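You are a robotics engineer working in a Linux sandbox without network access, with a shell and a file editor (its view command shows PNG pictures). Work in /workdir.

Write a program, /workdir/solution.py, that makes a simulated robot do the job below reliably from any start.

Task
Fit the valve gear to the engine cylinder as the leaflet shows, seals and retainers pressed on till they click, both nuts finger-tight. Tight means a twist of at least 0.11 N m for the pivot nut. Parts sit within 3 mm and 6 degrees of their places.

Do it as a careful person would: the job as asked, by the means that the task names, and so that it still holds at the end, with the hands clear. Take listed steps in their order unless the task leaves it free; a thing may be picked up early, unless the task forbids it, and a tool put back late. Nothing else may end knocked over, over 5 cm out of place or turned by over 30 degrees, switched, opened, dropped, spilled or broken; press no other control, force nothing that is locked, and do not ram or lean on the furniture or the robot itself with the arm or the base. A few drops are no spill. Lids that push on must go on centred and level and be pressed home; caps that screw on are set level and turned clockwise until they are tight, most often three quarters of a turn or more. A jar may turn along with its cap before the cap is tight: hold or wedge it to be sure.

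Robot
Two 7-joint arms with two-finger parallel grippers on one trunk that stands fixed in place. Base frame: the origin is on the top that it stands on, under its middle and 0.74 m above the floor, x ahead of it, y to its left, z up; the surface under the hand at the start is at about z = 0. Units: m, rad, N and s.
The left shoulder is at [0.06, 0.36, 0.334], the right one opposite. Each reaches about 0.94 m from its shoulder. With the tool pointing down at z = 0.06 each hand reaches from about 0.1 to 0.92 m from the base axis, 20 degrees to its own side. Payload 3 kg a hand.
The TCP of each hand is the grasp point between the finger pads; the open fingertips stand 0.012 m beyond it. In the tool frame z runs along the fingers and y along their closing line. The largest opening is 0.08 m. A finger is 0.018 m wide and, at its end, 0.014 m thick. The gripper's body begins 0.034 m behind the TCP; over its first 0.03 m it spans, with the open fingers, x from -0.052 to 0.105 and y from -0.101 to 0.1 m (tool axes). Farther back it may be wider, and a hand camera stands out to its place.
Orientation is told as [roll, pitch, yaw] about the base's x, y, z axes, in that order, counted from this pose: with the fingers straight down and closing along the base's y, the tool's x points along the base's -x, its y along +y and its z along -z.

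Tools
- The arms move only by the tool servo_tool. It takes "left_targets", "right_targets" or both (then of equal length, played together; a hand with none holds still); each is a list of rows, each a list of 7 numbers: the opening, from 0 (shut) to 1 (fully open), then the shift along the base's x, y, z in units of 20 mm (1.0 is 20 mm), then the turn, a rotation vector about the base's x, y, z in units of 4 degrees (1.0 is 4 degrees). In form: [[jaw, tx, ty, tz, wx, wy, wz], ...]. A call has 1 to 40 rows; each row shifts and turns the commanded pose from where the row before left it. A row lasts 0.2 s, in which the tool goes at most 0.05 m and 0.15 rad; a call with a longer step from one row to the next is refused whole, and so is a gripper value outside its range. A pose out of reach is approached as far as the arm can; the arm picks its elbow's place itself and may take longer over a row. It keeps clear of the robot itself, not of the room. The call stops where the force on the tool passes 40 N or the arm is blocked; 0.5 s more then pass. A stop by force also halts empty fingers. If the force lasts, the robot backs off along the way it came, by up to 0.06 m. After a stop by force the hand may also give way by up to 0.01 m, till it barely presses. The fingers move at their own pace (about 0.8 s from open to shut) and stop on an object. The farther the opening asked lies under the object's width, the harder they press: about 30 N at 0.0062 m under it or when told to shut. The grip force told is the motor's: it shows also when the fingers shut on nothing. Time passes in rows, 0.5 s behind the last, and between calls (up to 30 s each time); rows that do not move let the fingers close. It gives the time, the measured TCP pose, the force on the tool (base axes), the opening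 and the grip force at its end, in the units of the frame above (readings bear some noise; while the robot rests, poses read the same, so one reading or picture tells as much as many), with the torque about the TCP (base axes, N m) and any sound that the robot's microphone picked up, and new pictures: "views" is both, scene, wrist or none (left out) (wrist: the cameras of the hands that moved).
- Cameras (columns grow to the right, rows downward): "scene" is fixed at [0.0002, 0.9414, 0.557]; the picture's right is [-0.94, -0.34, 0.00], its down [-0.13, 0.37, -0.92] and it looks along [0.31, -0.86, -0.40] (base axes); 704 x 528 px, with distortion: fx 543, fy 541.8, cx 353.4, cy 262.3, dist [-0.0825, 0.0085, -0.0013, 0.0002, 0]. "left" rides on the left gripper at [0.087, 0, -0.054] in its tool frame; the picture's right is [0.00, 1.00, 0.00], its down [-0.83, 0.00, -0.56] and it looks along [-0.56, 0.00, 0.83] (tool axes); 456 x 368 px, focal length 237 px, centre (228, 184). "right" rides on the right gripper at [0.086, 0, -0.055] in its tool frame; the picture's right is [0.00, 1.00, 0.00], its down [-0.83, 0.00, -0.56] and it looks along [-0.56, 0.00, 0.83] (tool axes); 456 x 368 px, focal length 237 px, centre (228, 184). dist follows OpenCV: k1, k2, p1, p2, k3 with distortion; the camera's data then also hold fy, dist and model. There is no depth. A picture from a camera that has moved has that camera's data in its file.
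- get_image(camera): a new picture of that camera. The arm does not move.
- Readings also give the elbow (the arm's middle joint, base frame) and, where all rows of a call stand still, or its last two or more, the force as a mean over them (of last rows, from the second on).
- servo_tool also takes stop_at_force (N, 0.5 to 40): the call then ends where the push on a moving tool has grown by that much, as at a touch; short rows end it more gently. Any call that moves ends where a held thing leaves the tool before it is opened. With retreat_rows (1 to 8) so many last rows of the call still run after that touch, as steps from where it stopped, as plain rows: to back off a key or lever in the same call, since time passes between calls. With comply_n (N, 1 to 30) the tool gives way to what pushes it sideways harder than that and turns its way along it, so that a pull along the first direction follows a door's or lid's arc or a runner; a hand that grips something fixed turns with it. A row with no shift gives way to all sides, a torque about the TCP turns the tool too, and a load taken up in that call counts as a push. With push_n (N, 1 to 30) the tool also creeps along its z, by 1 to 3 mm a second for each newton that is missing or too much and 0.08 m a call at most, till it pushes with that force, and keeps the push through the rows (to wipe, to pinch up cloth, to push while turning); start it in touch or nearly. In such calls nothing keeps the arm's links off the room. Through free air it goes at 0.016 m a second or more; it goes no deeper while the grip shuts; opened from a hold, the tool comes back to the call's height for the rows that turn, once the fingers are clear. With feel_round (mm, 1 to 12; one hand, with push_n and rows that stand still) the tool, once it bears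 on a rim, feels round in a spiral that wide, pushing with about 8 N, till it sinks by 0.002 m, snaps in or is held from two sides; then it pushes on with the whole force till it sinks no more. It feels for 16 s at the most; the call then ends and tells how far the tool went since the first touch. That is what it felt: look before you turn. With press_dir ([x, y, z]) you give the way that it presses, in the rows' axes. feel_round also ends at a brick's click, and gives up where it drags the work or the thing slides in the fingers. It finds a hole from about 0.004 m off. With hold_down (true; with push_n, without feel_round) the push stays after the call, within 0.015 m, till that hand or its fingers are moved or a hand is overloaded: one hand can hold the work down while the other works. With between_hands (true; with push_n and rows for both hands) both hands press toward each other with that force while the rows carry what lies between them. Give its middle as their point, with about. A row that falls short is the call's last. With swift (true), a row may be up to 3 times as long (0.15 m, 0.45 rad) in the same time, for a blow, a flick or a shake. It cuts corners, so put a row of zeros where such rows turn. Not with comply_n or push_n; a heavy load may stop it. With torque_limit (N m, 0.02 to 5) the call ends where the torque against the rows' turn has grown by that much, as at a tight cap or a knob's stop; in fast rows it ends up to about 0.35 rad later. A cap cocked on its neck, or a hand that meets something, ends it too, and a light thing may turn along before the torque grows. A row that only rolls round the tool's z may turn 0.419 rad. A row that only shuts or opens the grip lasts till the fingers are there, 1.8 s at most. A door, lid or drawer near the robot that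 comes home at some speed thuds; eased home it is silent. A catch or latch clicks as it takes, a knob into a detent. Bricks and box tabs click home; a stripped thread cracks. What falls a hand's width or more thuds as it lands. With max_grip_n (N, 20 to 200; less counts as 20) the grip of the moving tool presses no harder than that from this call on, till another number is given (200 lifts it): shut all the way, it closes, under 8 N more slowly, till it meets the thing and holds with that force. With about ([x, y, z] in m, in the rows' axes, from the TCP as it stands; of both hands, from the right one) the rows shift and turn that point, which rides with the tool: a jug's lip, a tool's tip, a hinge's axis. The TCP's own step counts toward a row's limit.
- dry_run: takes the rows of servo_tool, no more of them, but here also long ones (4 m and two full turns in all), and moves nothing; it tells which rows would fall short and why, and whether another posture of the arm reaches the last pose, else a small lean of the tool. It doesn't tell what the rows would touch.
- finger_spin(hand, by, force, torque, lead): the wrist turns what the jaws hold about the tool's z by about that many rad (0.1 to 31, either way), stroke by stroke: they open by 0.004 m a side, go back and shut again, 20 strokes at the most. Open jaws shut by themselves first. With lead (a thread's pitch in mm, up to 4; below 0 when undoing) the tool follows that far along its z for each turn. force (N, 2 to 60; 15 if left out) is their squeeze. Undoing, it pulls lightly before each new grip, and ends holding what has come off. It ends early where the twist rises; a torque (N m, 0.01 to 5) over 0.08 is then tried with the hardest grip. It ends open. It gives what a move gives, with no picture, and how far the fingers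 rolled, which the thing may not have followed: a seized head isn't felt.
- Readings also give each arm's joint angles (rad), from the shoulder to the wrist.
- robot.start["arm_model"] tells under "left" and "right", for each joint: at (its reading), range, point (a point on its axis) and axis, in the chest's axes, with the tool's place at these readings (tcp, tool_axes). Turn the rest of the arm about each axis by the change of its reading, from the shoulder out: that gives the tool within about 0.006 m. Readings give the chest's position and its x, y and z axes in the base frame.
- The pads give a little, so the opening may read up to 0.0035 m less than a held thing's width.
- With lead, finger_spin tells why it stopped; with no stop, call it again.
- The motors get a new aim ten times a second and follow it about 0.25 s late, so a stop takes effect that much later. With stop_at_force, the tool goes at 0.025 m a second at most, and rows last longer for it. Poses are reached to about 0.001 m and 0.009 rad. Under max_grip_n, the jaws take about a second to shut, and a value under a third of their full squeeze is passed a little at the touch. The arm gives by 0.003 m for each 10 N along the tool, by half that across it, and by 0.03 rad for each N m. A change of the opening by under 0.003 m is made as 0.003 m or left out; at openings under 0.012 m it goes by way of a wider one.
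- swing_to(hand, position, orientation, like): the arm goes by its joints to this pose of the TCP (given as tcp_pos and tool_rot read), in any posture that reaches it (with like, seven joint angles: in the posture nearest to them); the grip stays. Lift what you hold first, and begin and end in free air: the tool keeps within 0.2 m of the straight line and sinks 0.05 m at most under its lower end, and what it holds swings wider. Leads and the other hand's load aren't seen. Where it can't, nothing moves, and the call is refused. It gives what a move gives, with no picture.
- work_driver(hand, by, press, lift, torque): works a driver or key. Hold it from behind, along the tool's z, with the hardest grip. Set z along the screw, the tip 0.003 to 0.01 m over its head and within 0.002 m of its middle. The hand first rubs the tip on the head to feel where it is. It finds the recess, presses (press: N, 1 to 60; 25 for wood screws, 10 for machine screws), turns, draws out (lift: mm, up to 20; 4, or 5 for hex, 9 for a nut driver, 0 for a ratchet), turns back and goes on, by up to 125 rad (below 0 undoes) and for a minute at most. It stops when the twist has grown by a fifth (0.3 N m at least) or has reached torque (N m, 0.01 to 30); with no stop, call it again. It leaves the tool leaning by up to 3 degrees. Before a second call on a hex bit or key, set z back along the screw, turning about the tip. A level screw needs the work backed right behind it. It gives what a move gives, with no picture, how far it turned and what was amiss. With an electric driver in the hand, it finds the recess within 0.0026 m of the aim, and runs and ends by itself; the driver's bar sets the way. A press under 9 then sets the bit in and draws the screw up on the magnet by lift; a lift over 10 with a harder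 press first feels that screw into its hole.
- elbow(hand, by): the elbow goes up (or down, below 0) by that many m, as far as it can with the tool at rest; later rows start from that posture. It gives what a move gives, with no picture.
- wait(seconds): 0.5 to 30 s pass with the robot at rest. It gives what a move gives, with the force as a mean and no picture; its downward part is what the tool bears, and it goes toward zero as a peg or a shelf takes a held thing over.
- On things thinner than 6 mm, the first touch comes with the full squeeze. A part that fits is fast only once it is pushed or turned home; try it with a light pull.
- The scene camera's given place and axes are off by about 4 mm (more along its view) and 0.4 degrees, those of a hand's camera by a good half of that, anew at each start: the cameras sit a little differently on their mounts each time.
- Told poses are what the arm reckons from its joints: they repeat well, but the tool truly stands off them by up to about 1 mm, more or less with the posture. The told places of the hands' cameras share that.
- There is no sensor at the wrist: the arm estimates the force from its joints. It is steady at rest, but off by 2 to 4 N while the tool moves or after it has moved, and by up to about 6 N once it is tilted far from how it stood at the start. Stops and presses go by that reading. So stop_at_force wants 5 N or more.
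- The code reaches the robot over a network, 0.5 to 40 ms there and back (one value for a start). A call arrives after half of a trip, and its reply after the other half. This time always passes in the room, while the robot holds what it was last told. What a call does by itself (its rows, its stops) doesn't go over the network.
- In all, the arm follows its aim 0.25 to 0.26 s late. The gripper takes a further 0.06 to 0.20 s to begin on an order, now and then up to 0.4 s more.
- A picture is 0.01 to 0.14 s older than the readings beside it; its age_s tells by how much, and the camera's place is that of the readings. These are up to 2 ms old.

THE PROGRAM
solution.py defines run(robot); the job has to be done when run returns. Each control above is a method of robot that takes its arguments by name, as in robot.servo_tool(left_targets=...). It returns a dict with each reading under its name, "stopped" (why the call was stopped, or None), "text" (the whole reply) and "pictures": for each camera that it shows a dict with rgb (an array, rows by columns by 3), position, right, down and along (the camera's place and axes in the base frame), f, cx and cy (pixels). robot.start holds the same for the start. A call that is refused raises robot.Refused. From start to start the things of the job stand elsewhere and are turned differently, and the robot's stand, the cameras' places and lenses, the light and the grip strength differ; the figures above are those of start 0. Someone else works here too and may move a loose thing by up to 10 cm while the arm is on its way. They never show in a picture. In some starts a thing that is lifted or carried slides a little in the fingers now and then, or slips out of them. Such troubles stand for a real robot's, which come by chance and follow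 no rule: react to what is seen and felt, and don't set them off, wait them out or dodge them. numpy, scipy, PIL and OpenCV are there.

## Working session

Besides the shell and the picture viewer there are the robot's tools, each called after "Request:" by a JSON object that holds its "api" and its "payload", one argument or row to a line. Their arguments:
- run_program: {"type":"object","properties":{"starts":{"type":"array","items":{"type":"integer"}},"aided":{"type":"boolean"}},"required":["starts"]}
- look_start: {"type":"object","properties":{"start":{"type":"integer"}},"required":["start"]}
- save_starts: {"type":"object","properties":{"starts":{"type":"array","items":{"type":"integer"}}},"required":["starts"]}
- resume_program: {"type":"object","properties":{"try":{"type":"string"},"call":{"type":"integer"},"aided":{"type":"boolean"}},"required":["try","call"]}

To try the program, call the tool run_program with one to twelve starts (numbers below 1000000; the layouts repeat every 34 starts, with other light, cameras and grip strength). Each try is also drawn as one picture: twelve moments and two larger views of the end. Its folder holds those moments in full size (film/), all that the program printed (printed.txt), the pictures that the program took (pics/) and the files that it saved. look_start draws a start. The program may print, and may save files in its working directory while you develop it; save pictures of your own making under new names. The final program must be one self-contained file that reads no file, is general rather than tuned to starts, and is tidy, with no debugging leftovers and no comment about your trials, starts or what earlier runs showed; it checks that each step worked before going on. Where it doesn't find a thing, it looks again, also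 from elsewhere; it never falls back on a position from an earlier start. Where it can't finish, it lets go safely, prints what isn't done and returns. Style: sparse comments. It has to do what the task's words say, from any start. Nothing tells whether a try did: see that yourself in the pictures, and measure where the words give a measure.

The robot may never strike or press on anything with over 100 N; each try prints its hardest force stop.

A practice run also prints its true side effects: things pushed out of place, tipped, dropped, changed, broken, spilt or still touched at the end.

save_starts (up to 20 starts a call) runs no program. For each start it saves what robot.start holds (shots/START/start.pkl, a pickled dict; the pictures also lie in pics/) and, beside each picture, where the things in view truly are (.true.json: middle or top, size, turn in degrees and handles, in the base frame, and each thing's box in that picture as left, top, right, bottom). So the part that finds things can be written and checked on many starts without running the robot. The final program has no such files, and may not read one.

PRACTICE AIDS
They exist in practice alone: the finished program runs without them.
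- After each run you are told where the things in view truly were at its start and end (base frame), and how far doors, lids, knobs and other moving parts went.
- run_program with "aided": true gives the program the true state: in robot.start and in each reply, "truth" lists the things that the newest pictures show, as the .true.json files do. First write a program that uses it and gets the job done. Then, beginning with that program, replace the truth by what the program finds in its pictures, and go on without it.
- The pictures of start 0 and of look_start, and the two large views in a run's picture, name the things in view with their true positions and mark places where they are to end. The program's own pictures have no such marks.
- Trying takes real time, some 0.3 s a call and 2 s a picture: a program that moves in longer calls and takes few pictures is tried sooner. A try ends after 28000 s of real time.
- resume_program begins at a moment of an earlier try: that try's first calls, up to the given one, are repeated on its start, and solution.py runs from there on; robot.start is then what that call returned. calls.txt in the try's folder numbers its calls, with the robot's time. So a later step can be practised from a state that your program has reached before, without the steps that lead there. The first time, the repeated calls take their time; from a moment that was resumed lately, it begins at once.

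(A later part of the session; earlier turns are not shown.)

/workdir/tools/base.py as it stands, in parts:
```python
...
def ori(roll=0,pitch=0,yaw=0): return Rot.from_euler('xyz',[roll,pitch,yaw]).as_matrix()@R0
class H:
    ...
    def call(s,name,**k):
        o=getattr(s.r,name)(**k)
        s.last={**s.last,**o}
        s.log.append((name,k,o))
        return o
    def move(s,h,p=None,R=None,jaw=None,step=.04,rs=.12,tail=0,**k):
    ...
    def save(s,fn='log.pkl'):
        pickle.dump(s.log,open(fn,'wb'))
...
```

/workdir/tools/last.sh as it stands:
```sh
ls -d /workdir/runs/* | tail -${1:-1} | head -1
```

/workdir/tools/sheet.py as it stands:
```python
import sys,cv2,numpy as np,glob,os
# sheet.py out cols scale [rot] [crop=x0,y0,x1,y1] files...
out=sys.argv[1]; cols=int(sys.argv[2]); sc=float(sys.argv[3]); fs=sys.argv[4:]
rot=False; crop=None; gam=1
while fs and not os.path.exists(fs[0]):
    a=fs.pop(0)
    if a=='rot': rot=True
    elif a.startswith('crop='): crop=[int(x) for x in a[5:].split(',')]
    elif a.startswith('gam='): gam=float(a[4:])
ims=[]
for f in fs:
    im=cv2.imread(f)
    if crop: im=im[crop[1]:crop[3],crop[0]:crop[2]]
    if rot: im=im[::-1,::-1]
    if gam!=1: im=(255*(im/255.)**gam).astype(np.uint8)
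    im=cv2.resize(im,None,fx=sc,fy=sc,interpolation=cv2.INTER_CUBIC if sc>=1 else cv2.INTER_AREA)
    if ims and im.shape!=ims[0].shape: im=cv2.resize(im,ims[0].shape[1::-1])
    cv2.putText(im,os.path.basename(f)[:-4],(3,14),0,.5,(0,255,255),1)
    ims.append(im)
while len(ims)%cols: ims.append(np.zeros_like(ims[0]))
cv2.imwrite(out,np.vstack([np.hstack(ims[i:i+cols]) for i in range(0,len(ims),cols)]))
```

View /workdir/v/a.png

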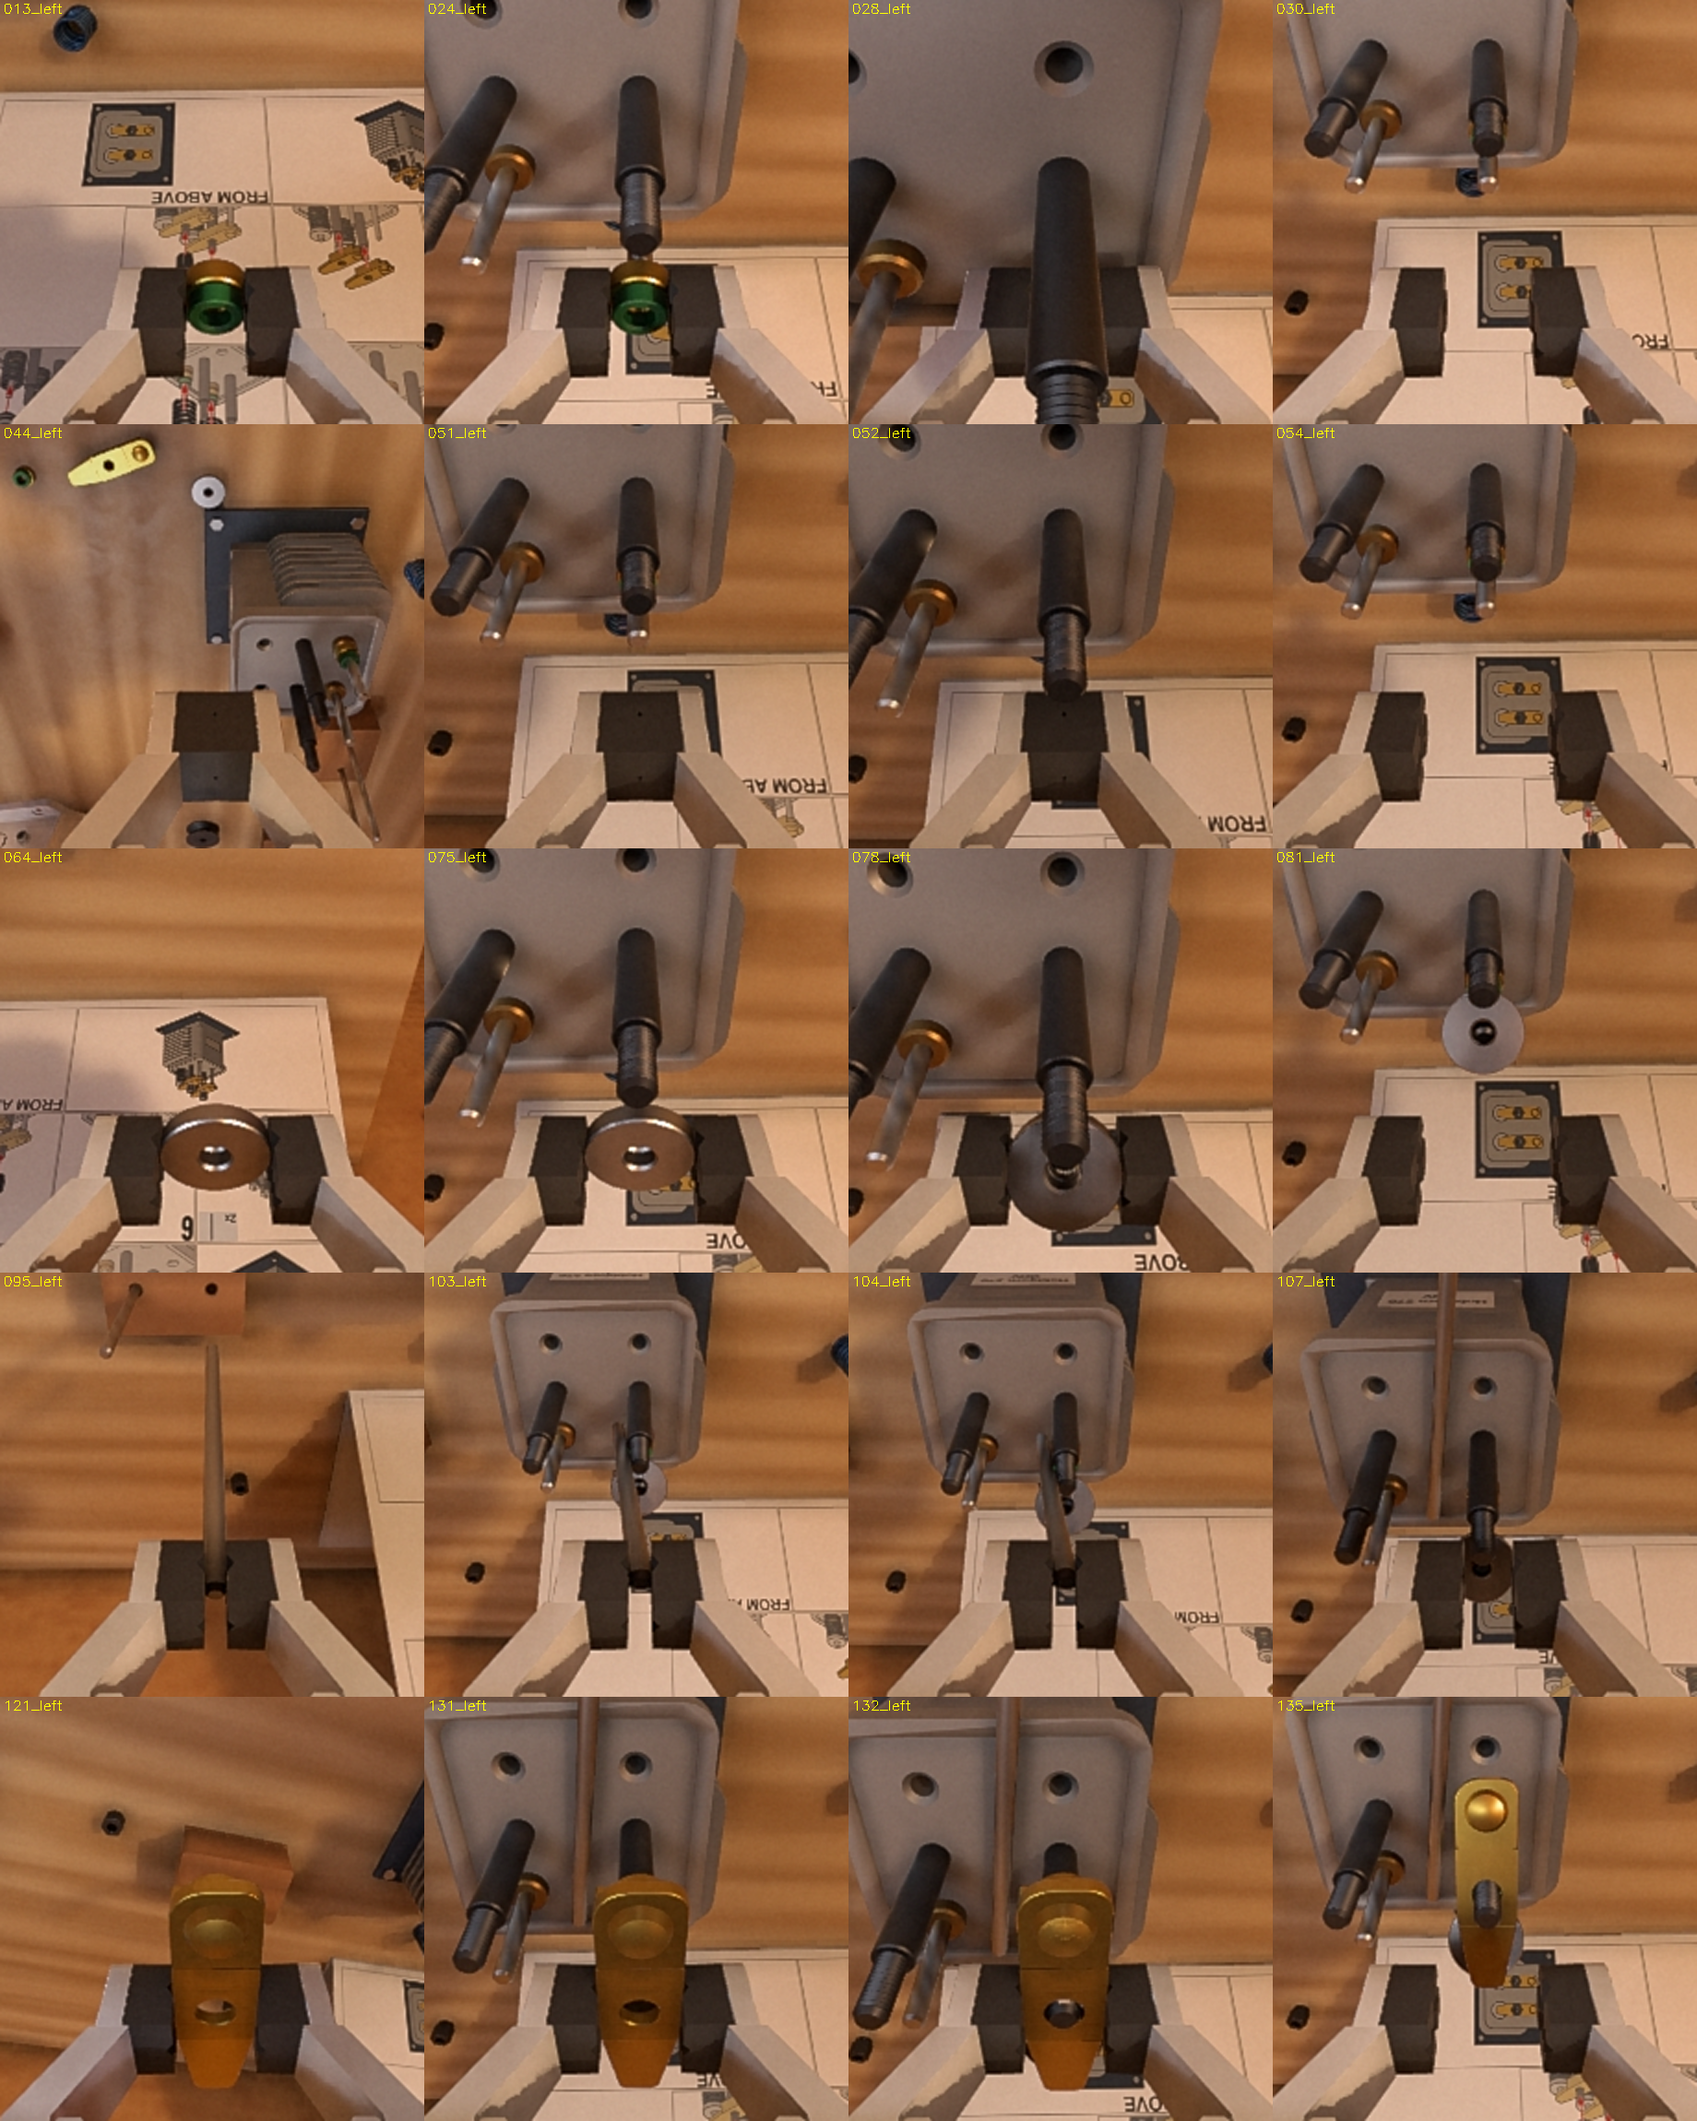

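```bash
cd /workdir; python3 - <<'E'
import pickle,numpy as np
from scipy.spatial.transform import Rotation as Rot
R0=np.diag([-1.,1,-1])
for s in range(0,34,3):
    d=pickle.load(open(f'shots/{s}/start.pkl','rb'))
    out=[]
    for h in('left','right'):
        c=d['pictures'][h]; R=Rot.from_euler('xyz',d[h+'_tool_rot']).as_matrix()@R0
        out+=[c['rgb'].shape[:2],c['f'],c['cx'],c['cy'],c.get('dist'),np.round(R.T@(c['position']-d[h+'_tcp_pos']),4),np.round(R.T@c['along'],3)]
    print(s,*out,np.round(d['arm_model']['left']['point'][0],3))
E
cat > /tmp/body.py <<'E'
def run(robot):
    h=H(robot); h.quiet=True
    T=robot.start['truth']
    rods=np.mean([t['centre'] for t in T if t['name']=='push rod'],0)
    E=np.array([rods[0]-.08,rods[1]+.2,0])
    MC=np.array([.087,0,-.054])
    def view(hand,c,pitch=.6,yaw=0,roll=0):
        R=ori(roll,pitch,yaw); o=h.move(hand,np.array(c)-R@MC,R,jaw=1,tail=1,views='wrist')
    park={'left':[.32,max(.6,E[1]+.35),.36],'right':[.32,-.5,.36]}
    h.move('right',[.40,-.3,.38])
    view('left',[.33,.35,.50])
    for dx,dy in((.1,.22),(-.13,.22),(-.13,0),(.1,0)): view('left',E+[dx,dy,.35])
    def calib(hand):
        for p,roll,pitch,yaw in(([.03,0,.215],0,.5,0),([.02,.0,.195],0,0,-1.0),([.02,0,.195],0,0,0),([.02,0,.195],0,0,1.0),([.02,0,.20],.3,.2,0),([.026,.021,.185],0,0,0)):
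            h.move(hand,E+p,ori(roll,pitch,yaw),tail=1,views='wrist')
        h.move(hand,E+[0,0,.3],ori())
    calib('left')
    print(h.call('dry_run',left_targets=[[1,-10,8,0,0,0,0],[1,0,0,-14,0,0,0]]))
    print(h.call('dry_run',left_targets=[[1,0,0,0,0,0,-22],[1,0,0,0,0,0,-22],[1,0,0,0,0,0,-10]])['text'])
    print(h.call('dry_run',left_targets=[[1,0,1,0,0,0,0]]))
    h.move('left',park['left'],ori())
    view('right',[.33,-.1,.50])
    for dx,dy in((-.13,-.22),(.1,-.22)): view('right',E+[dx,dy,.35])
    if E[1]<.2: calib('right')
    h.save()
E
cat tools/base.py /tmp/body.py > solution.py
```

```text
0 (368, 456) 236.7 228.0 184.0 None [ 0.0875 -0.0001 -0.0546] [-0.562  0.     0.827] (368, 456) 236.7 228.0 184.0 None [ 0.0854 -0.0008 -0.0548] [-0.561 -0.     0.828] [0.06 0.36 0.  ]
3 (368, 456) 236.7 228.0 184.0 None [ 0.0862  0.001  -0.055 ] [-0.564 -0.002  0.826] (368, 456) 236.7 228.0 184.0 None [ 0.0865 -0.0007 -0.0548] [-0.564  0.     0.826] [0.06 0.36 0.  ]
6 (368, 456) 236.7 228.0 184.0 None [ 0.0852 -0.0003 -0.0552] [-0.561 -0.002  0.828] (368, 456) 236.7 228.0 184.0 None [ 0.085   0.0005 -0.0547] [-0.561 -0.001  0.828] [0.06 0.36 0.  ]
9 (368, 456) 236.7 228.0 184.0 None [ 0.085   0.0011 -0.055 ] [-0.563  0.001  0.827] (368, 456) 236.7 228.0 184.0 None [ 0.0866  0.0007 -0.0551] [-0.563  0.002  0.827] [0.06 0.36 0.  ]
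12 (368, 456) 236.7 228.0 184.0 None [ 0.0865  0.0004 -0.0551] [-0.561 -0.001  0.828] (368, 456) 236.7 228.0 184.0 None [ 0.0858 -0.0007 -0.0546] [-0.562 -0.     0.827] [0.06 0.36 0.  ]
15 (368, 456) 236.7 228.0 184.0 None [ 0.0856  0.0009 -0.055 ] [-0.562  0.001  0.827] (368, 456) 236.7 228.0 184.0 None [ 0.0863  0.0009 -0.0548] [-0.562  0.001  0.827] [0.06 0.36 0.  ]
18 (368, 456) 236.7 228.0 184.0 None [ 0.0863  0.0005 -0.0549] [-0.561 -0.001  0.827] (368, 456) 236.7 228.0 184.0 None [ 0.0862 -0.0004 -0.0548] [-0.562 -0.001  0.827] [0.06 0.36 0.  ]
21 (368, 456) 236.7 228.0 184.0 None [ 0.0852 -0.001  -0.0551] [-0.563  0.001  0.827] (368, 456) 236.7 228.0 184.0 None [ 0.0848  0.0002 -0.0546] [-0.562  0.001  0.827] [0.06 0.36 0.  ]
24 (368, 456) 236.7 228.0 184.0 None [ 0.0865  0.0002 -0.0551] [-0.561  0.     0.827] (368, 456) 236.7 228.0 184.0 None [ 0.0857 -0.0008 -0.0548] [-0.562  0.001  0.827] [0.06 0.36 0.  ]
27 (368, 456) 236.7 228.0 184.0 None [ 0.0864 -0.0008 -0.055 ] [-0.562  0.     0.827] (368, 456) 236.7 228.0 184.0 None [ 0.0852 -0.001  -0.0545] [-0.563  0.     0.826] [0.06 0.36 0.  ]
30 (368, 456) 236.7 228.0 184.0 None [ 0.0863  0.0004 -0.0553] [-0.562  0.     0.828] (368, 456) 236.7 228.0 184.0 None [ 0.0863 -0.0004 -0.0545] [-0.563  0.001  0.826] [0.06 0.36 0.  ]
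33 (368, 456) 236.7 228.0 184.0 None [ 0.0847  0.     -0.0546] [-0.563 -0.001  0.826] (368, 456) 236.7 228.0 184.0 None [ 0.0857  0.0006 -0.0547] [-0.563 -0.     0.827] [0.06 0.36 0.  ]
```

Request:
{"api": "run_program", "payload": {
  "starts": [1,4],
  "aided": true
}}

```text
start 1: the program ran to its end; ended at 50 s after 27 calls; force stops 0; side effects: none; picture: runs/008_start1/film.png
truly, at the start (base frame, m): valve spring middle [0.425, 0.217, 0.017], turned 41.0 degrees; push rod middle [0.42, -0.096, 0.071], turned -90.0 degrees; rocker arm middle [0.483, -0.049, 0.007], turned 169.0 degrees; valve spring middle [0.13, 0.231, 0.017], turned -54.0 degrees; push rod middle [0.42, -0.144, 0.071], turned -90.0 degrees; rocker arm middle [0.167, 0.056, 0.007], turned 130.0 degrees; valve stem seal middle [0.258, 0.273, 0.006], turned 25.0 degrees; spring retainer middle [0.237, 0.328, 0.005], turned -42.0 degrees; pivot nut middle [0.389, -0.253, 0.008], turned 20.0 degrees; valve stem seal middle [0.264, 0.18, 0.006], turned 167.0 degrees; spring retainer middle [0.204, 0.146, 0.005], turned -121.0 degrees; pivot nut middle [0.324, -0.135, 0.008], turned 161.0 degrees; leaflet middle [0.596, 0.239, 0.133], turned -97.0 degrees
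truly, at the end (base frame, m): valve spring middle [0.425, 0.217, 0.017], turned 41.0 degrees; push rod middle [0.42, -0.096, 0.071], turned -90.0 degrees; rocker arm middle [0.483, -0.049, 0.007], turned 169.0 degrees; valve spring middle [0.13, 0.231, 0.017], turned -54.0 degrees; push rod middle [0.42, -0.144, 0.071], turned -90.0 degrees; rocker arm middle [0.167, 0.056, 0.007], turned 130.0 degrees; valve stem seal middle [0.258, 0.273, 0.006], turned 25.0 degrees; spring retainer middle [0.237, 0.328, 0.005], turned -42.0 degrees; pivot nut middle [0.389, -0.253, 0.008], turned 20.0 degrees; valve stem seal middle [0.264, 0.18, 0.006], turned 167.0 degrees; spring retainer middle [0.204, 0.146, 0.005], turned -121.0 degrees; pivot nut middle [0.324, -0.135, 0.008], turned 161.0 degrees; leaflet middle [0.596, 0.239, 0.133], turned -97.0 degrees
.01, 0.01, 0.055], 'yaw': -90.0, 'tilt': 0, 'foot_top_z': [0.006, 0.061]}], 'pictures': {}}
every row is in reach
{'stopped': None, 'text': 'every row is in reach', 'every row is in reach': '', 'truth': [{'name': 'valve spring', 'centre': [0.425, 0.217, 0.017], 'size': [0.024, 0.024, 0.033], 'yaw': 41.0, 'tilt': 0, 'foot_top_z': [0.0, 0.033]}, {'name': 'push rod', 'centre': [0.42, -0.096, 0.071], 'size': [0.006, 0.006, 0.129], 'yaw': -90.0, 'tilt': 0, 'foot_top_z': [0.006, 0.135]}, {'name': 'rocker arm', 'centre': [0.483, -0.049, 0.007], 'size': [0.018, 0.066, 0.015], 'yaw': 169.0, 'tilt': 0, 'foot_top_z': [0.0, 0.015]}, {'name': 'valve spring', 'centre': [0.13, 0.231, 0.017], 'size': [0.024, 0.024, 0.033], 'yaw': -54.0, 'tilt': 0, 'foot_top_z': [0.0, 0.033]}, {'name': 'push rod', 'centre': [0.42, -0.144, 0.071], 'size': [0.006, 0.006, 0.129], 'yaw': -90.0, 'tilt': 0, 'foot_top_z': [0.006, 0.135]}, {'name': 'rocker arm',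 'centre': [0.167, 0.056, 0.007], 'size': [0.018, 0.066, 0.015], 'yaw': 130.0, 'tilt': 0, 'foot_top_z': [0.0, 0.015]}, {'name': 'valve stem seal', 'centre': [0.258, 0.273, 0.006], 'size': [0.015, 0.015, 0.011], 'yaw': 25.0, 'tilt': 0, 'foot_top_z': [0.0, 0.011]}, {'name': 'spring retainer', 'centre': [0.237, 0.328, 0.005], 'size': [0.025, 0.025, 0.009], 'yaw': -42.0, 'tilt': 0, 'foot_top_z': [0.0, 0.009]}, {'name': 'pivot nut', 'centre': [0.389, -0.253, 0.008], 'size': [0.016, 0.018, 0.016], 'yaw': 20.0, 'tilt': 0, 'foot_top_z': [0.0, 0.016]}, {'name': 'valve stem seal', 'centre': [0.264, 0.18, 0.006], 'size': [0.015, 0.015, 0.011], 'yaw': 167.0, 'tilt': 0, 'foot_top_z': [0.0, 0.011]}, {'name': 'spring retainer', 'centre': [0.204, 0.146, 0.005], 'size': [0.025, 0.025, 0.009], 'yaw': -121.0, 'tilt': 0, 'foot_top_z': [0.0, 0.009]}, {'name': 'pivot nut', 'centre': [0.324, -0.135, 0.008], 'size': [0.016, 0.018, 0.016], 'yaw': 161.0, 'tilt': 0, 'foot_top_z': [0.0, 0.016]}, {'name': 'input shaft', 'centre': [0.425, -0.375, 0.052], 'size': [0.027, 0.027, 0.091], 'yaw': -90.0, 'tilt': 0, 'foot_top_z': [0.006, 0.097]}, {'name': 'dowel pin', 'centre': [0.372, -0.375, 0.023], 'size': [0.01, 0.01, 0.021], 'yaw': -90.0, 'tilt': 0, 'foot_top_z': [0.012, 0.033]}, {'name': 'leaflet', 'centre': [0.596, 0.239, 0.133], 'size': [0.42, 0.193, 0.265], 'yaw': -97.0, 'tilt': 0, 'foot_top_z': [0.0, 0.265]}, {'name': 'idler shaft', 'centre': [0.425, -0.435, 0.033], 'size': [0.01, 0.01, 0.055], 'yaw': -90.0, 'tilt': 0, 'foot_top_z': [0.006, 0.061]}], 'pictures': {}}

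start 4: the program ran to its end; ended at 38 s after 20 calls; force stops 0; side effects: none; picture: runs/008_start4/film.png
truly, at the start (base frame, m): valve spring middle [0.254, 0.672, 0.017], turned -131.0 degrees; push rod middle [0.42, 0.204, 0.071], turned -90.0 degrees; rocker arm middle [0.324, 0.223, 0.007], turned -158.0 degrees; valve spring middle [0.419, 0.506, 0.017], turned -100.0 degrees; push rod middle [0.42, 0.156, 0.071], turned -90.0 degrees; valve stem seal middle [0.447, 0.286, 0.006], turned -157.0 degrees; spring retainer middle [0.314, 0.688, 0.005], turned -118.0 degrees; pivot nut middle [0.549, 0.161, 0.008], turned -123.0 degrees; valve stem seal middle [0.492, 0.299, 0.006], turned 30.0 degrees; spring retainer middle [0.236, 0.358, 0.005], turned 43.0 degrees; pivot nut middle [0.226, 0.302, 0.008], turned 136.0 degrees; leaflet middle [0.625, 0.508, 0.133], turned -88.0 degrees; input shaft middle [0.425, -0.075, 0.052], turned -90.0 degrees; dowel pin middle [0.372, -0.075, 0.023], turned -90.0 degrees
truly, at the end (base frame, m): valve spring middle [0.254, 0.672, 0.017], turned -131.0 degrees; push rod middle [0.42, 0.204, 0.071], turned -90.0 degrees; rocker arm middle [0.324, 0.223, 0.007], turned -158.0 degrees; valve spring middle [0.419, 0.506, 0.017], turned -100.0 degrees; push rod middle [0.42, 0.156, 0.071], turned -90.0 degrees; rocker arm middle [0.169, 0.082, 0.007], turned 129.0 degrees; valve stem seal middle [0.447, 0.286, 0.006], turned -157.0 degrees; spring retainer middle [0.314, 0.688, 0.005], turned -118.0 degrees; pivot nut middle [0.549, 0.161, 0.008], turned -123.0 degrees; valve stem seal middle [0.492, 0.299, 0.006], turned 30.0 degrees; spring retainer middle [0.236, 0.358, 0.005],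 turned 43.0 degrees; pivot nut middle [0.226, 0.302, 0.008], turned 136.0 degrees; input shaft middle [0.425, -0.075, 0.052], turned -90.0 degrees; dowel pin middle [0.372, -0.075, 0.023], turned -90.0 degrees; idler shaft middle [0.425, -0.135, 0.033], turned -90.0 degrees; dowel pin middle [0.372, -0.13, 0.023], turned -90.0 degrees
 [0.175, 0.076, 0.071], 'yaw': -90.0, 'tilt': 0, 'foot_top_z': [0.0, 0.071]}], 'pictures': {}}
every row is in reach
{'stopped': None, 'text': 'every row is in reach', 'every row is in reach': '', 'truth': [{'name': 'valve spring', 'centre': [0.254, 0.672, 0.017], 'size': [0.024, 0.024, 0.033], 'yaw': -131.0, 'tilt': 0, 'foot_top_z': [0.0, 0.033]}, {'name': 'push rod', 'centre': [0.42, 0.204, 0.071], 'size': [0.006, 0.006, 0.129], 'yaw': -90.0, 'tilt': 0, 'foot_top_z': [0.006, 0.135]}, {'name': 'rocker arm', 'centre': [0.324, 0.223, 0.007], 'size': [0.018, 0.066, 0.015], 'yaw': -158.0, 'tilt': 0, 'foot_top_z': [0.0, 0.015]}, {'name': 'valve spring', 'centre': [0.419, 0.506, 0.017], 'size': [0.024, 0.024, 0.033], 'yaw': -100.0, 'tilt': 0, 'foot_top_z': [0.0, 0.033]}, {'name': 'push rod', 'centre': [0.42, 0.156, 0.071], 'size': [0.006, 0.006, 0.129], 'yaw': -90.0, 'tilt': 0, 'foot_top_z': [0.006, 0.135]}, {'name': 'valve stem seal', 'centre': [0.447, 0.286, 0.006], 'size': [0.015, 0.015, 0.011], 'yaw': -157.0, 'tilt': 0, 'foot_top_z': [0.0, 0.011]}, {'name': 'spring retainer', 'centre': [0.314, 0.688, 0.005], 'size': [0.025, 0.025, 0.009], 'yaw': -118.0, 'tilt': 0, 'foot_top_z': [0.0, 0.009]}, {'name': 'pivot nut', 'centre': [0.549, 0.161, 0.008], 'size': [0.016, 0.018, 0.016], 'yaw': -123.0, 'tilt': 0, 'foot_top_z': [0.0, 0.016]}, {'name': 'valve stem seal', 'centre': [0.492, 0.299, 0.006], 'size': [0.015, 0.015, 0.011], 'yaw': 30.0, 'tilt':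 0, 'foot_top_z': [0.0, 0.011]}, {'name': 'spring retainer', 'centre': [0.236, 0.358, 0.005], 'size': [0.025, 0.025, 0.009], 'yaw': 43.0, 'tilt': 0, 'foot_top_z': [0.0, 0.009]}, {'name': 'pivot nut', 'centre': [0.226, 0.302, 0.008], 'size': [0.016, 0.018, 0.016], 'yaw': 136.0, 'tilt': 0, 'foot_top_z': [0.0, 0.016]}, {'name': 'output gear', 'centre': [0.425, -0.193, 0.05], 'size': [0.055, 0.055, 0.088], 'yaw': -90.0, 'tilt': 0, 'foot_top_z': [0.006, 0.094]}, {'name': 'leaflet', 'centre': [0.624, -0.35, 0.133], 'size': [0.42, 0.193, 0.265], 'yaw': -90.0, 'tilt': 0, 'foot_top_z': [0.0, 0.265]}, {'name': 'leaflet', 'centre': [0.625, 0.508, 0.133], 'size': [0.42, 0.193, 0.265], 'yaw': -88.0, 'tilt': 0, 'foot_top_z': [0.0, 0.265]}, {'name': 'idler shaft', 'centre': [0.425, -0.135, 0.033], 'size': [0.01, 0.01, 0.055], 'yaw': -90.0, 'tilt': 0, 'foot_top_z': [0.006, 0.061]}, {'name': 'gear case', 'centre': [0.295, -0.35, 0.036], 'size': [0.175, 0.076, 0.071], 'yaw': -90.0, 'tilt': 0, 'foot_top_z': [0.0, 0.071]}], 'pictures': {}}
```

```bash
cd /workdir; d=$(tools/last.sh 2); python3 tools/sheet.py v/a.png 4 1 $(ls $d/pics/*.png | grep -v /000_ | head -16)
```

```text
(no output)
```

View /workdir/v/a.png

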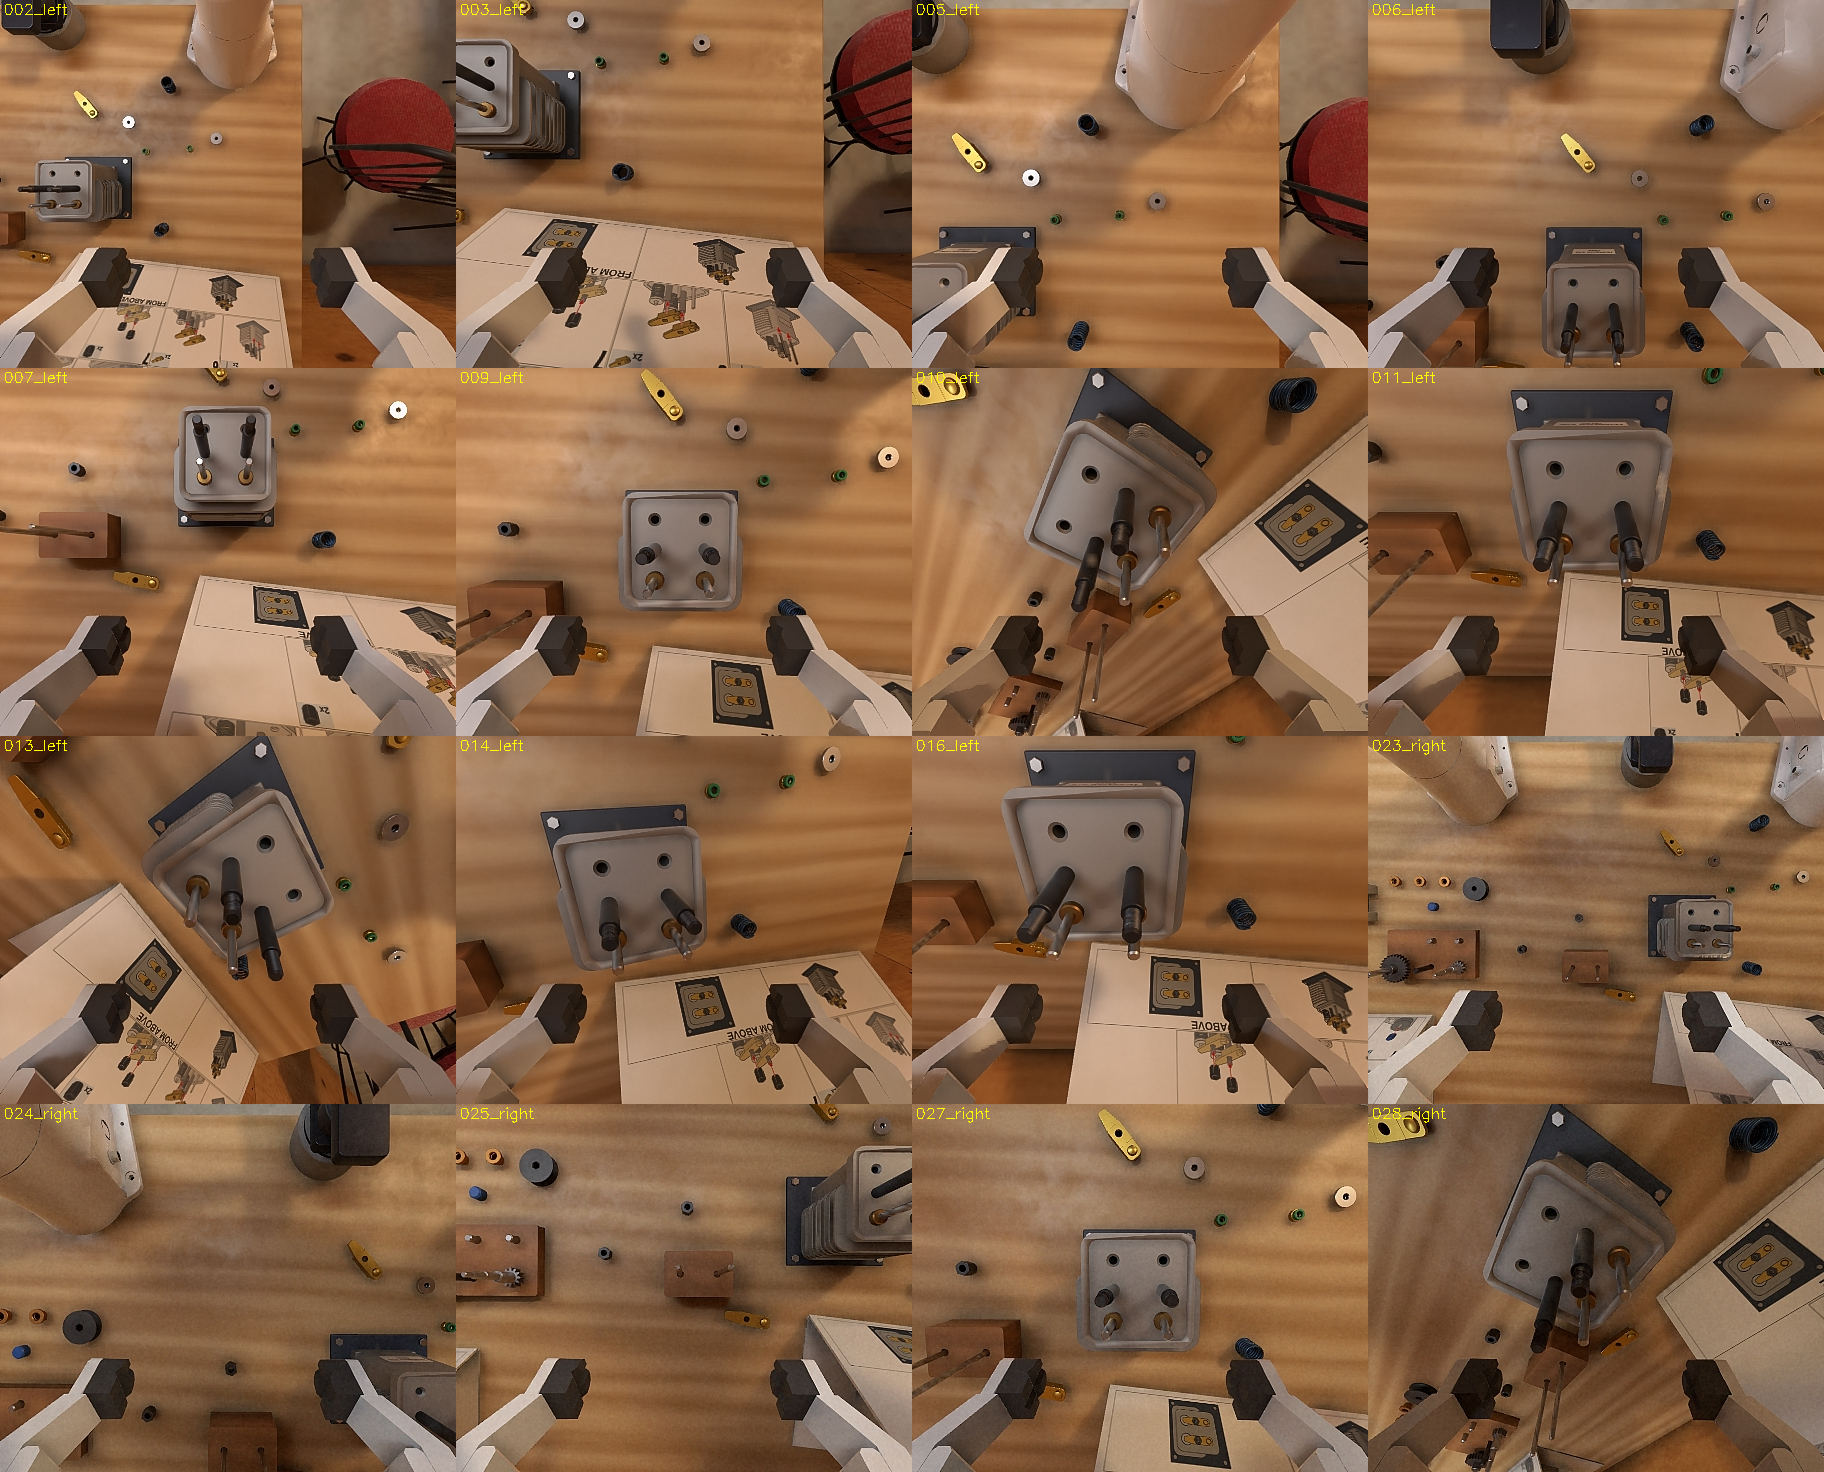

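```bash
cd /workdir; python3 - <<'E'
s=open('/tmp/body.py').read()
a=s.index("    print(h.call('dry_run'"); b=s.index("    h.move('left',park")
s=s[:a]+"""    o=[h.call('dry_run',left_targets=r) for r in ([[1,-14,12,0,0,0,0],[1,0,0,-14,0,0,0]],[[1,0,0,0,0,0,44],[1,0,0,0,0,0,22],[1,0,0,0,0,0,10]],[[1,0,-40,0,0,0,0]])]
    open('dry.txt','w').write(repr([{k:v for k,v in x.items() if k!='truth'} for x in o]))
"""+s[b:]
open('/tmp/body.py','w').write(s)
E
cat tools/base.py /tmp/body.py > solution.py
```

```text
(no output)
```

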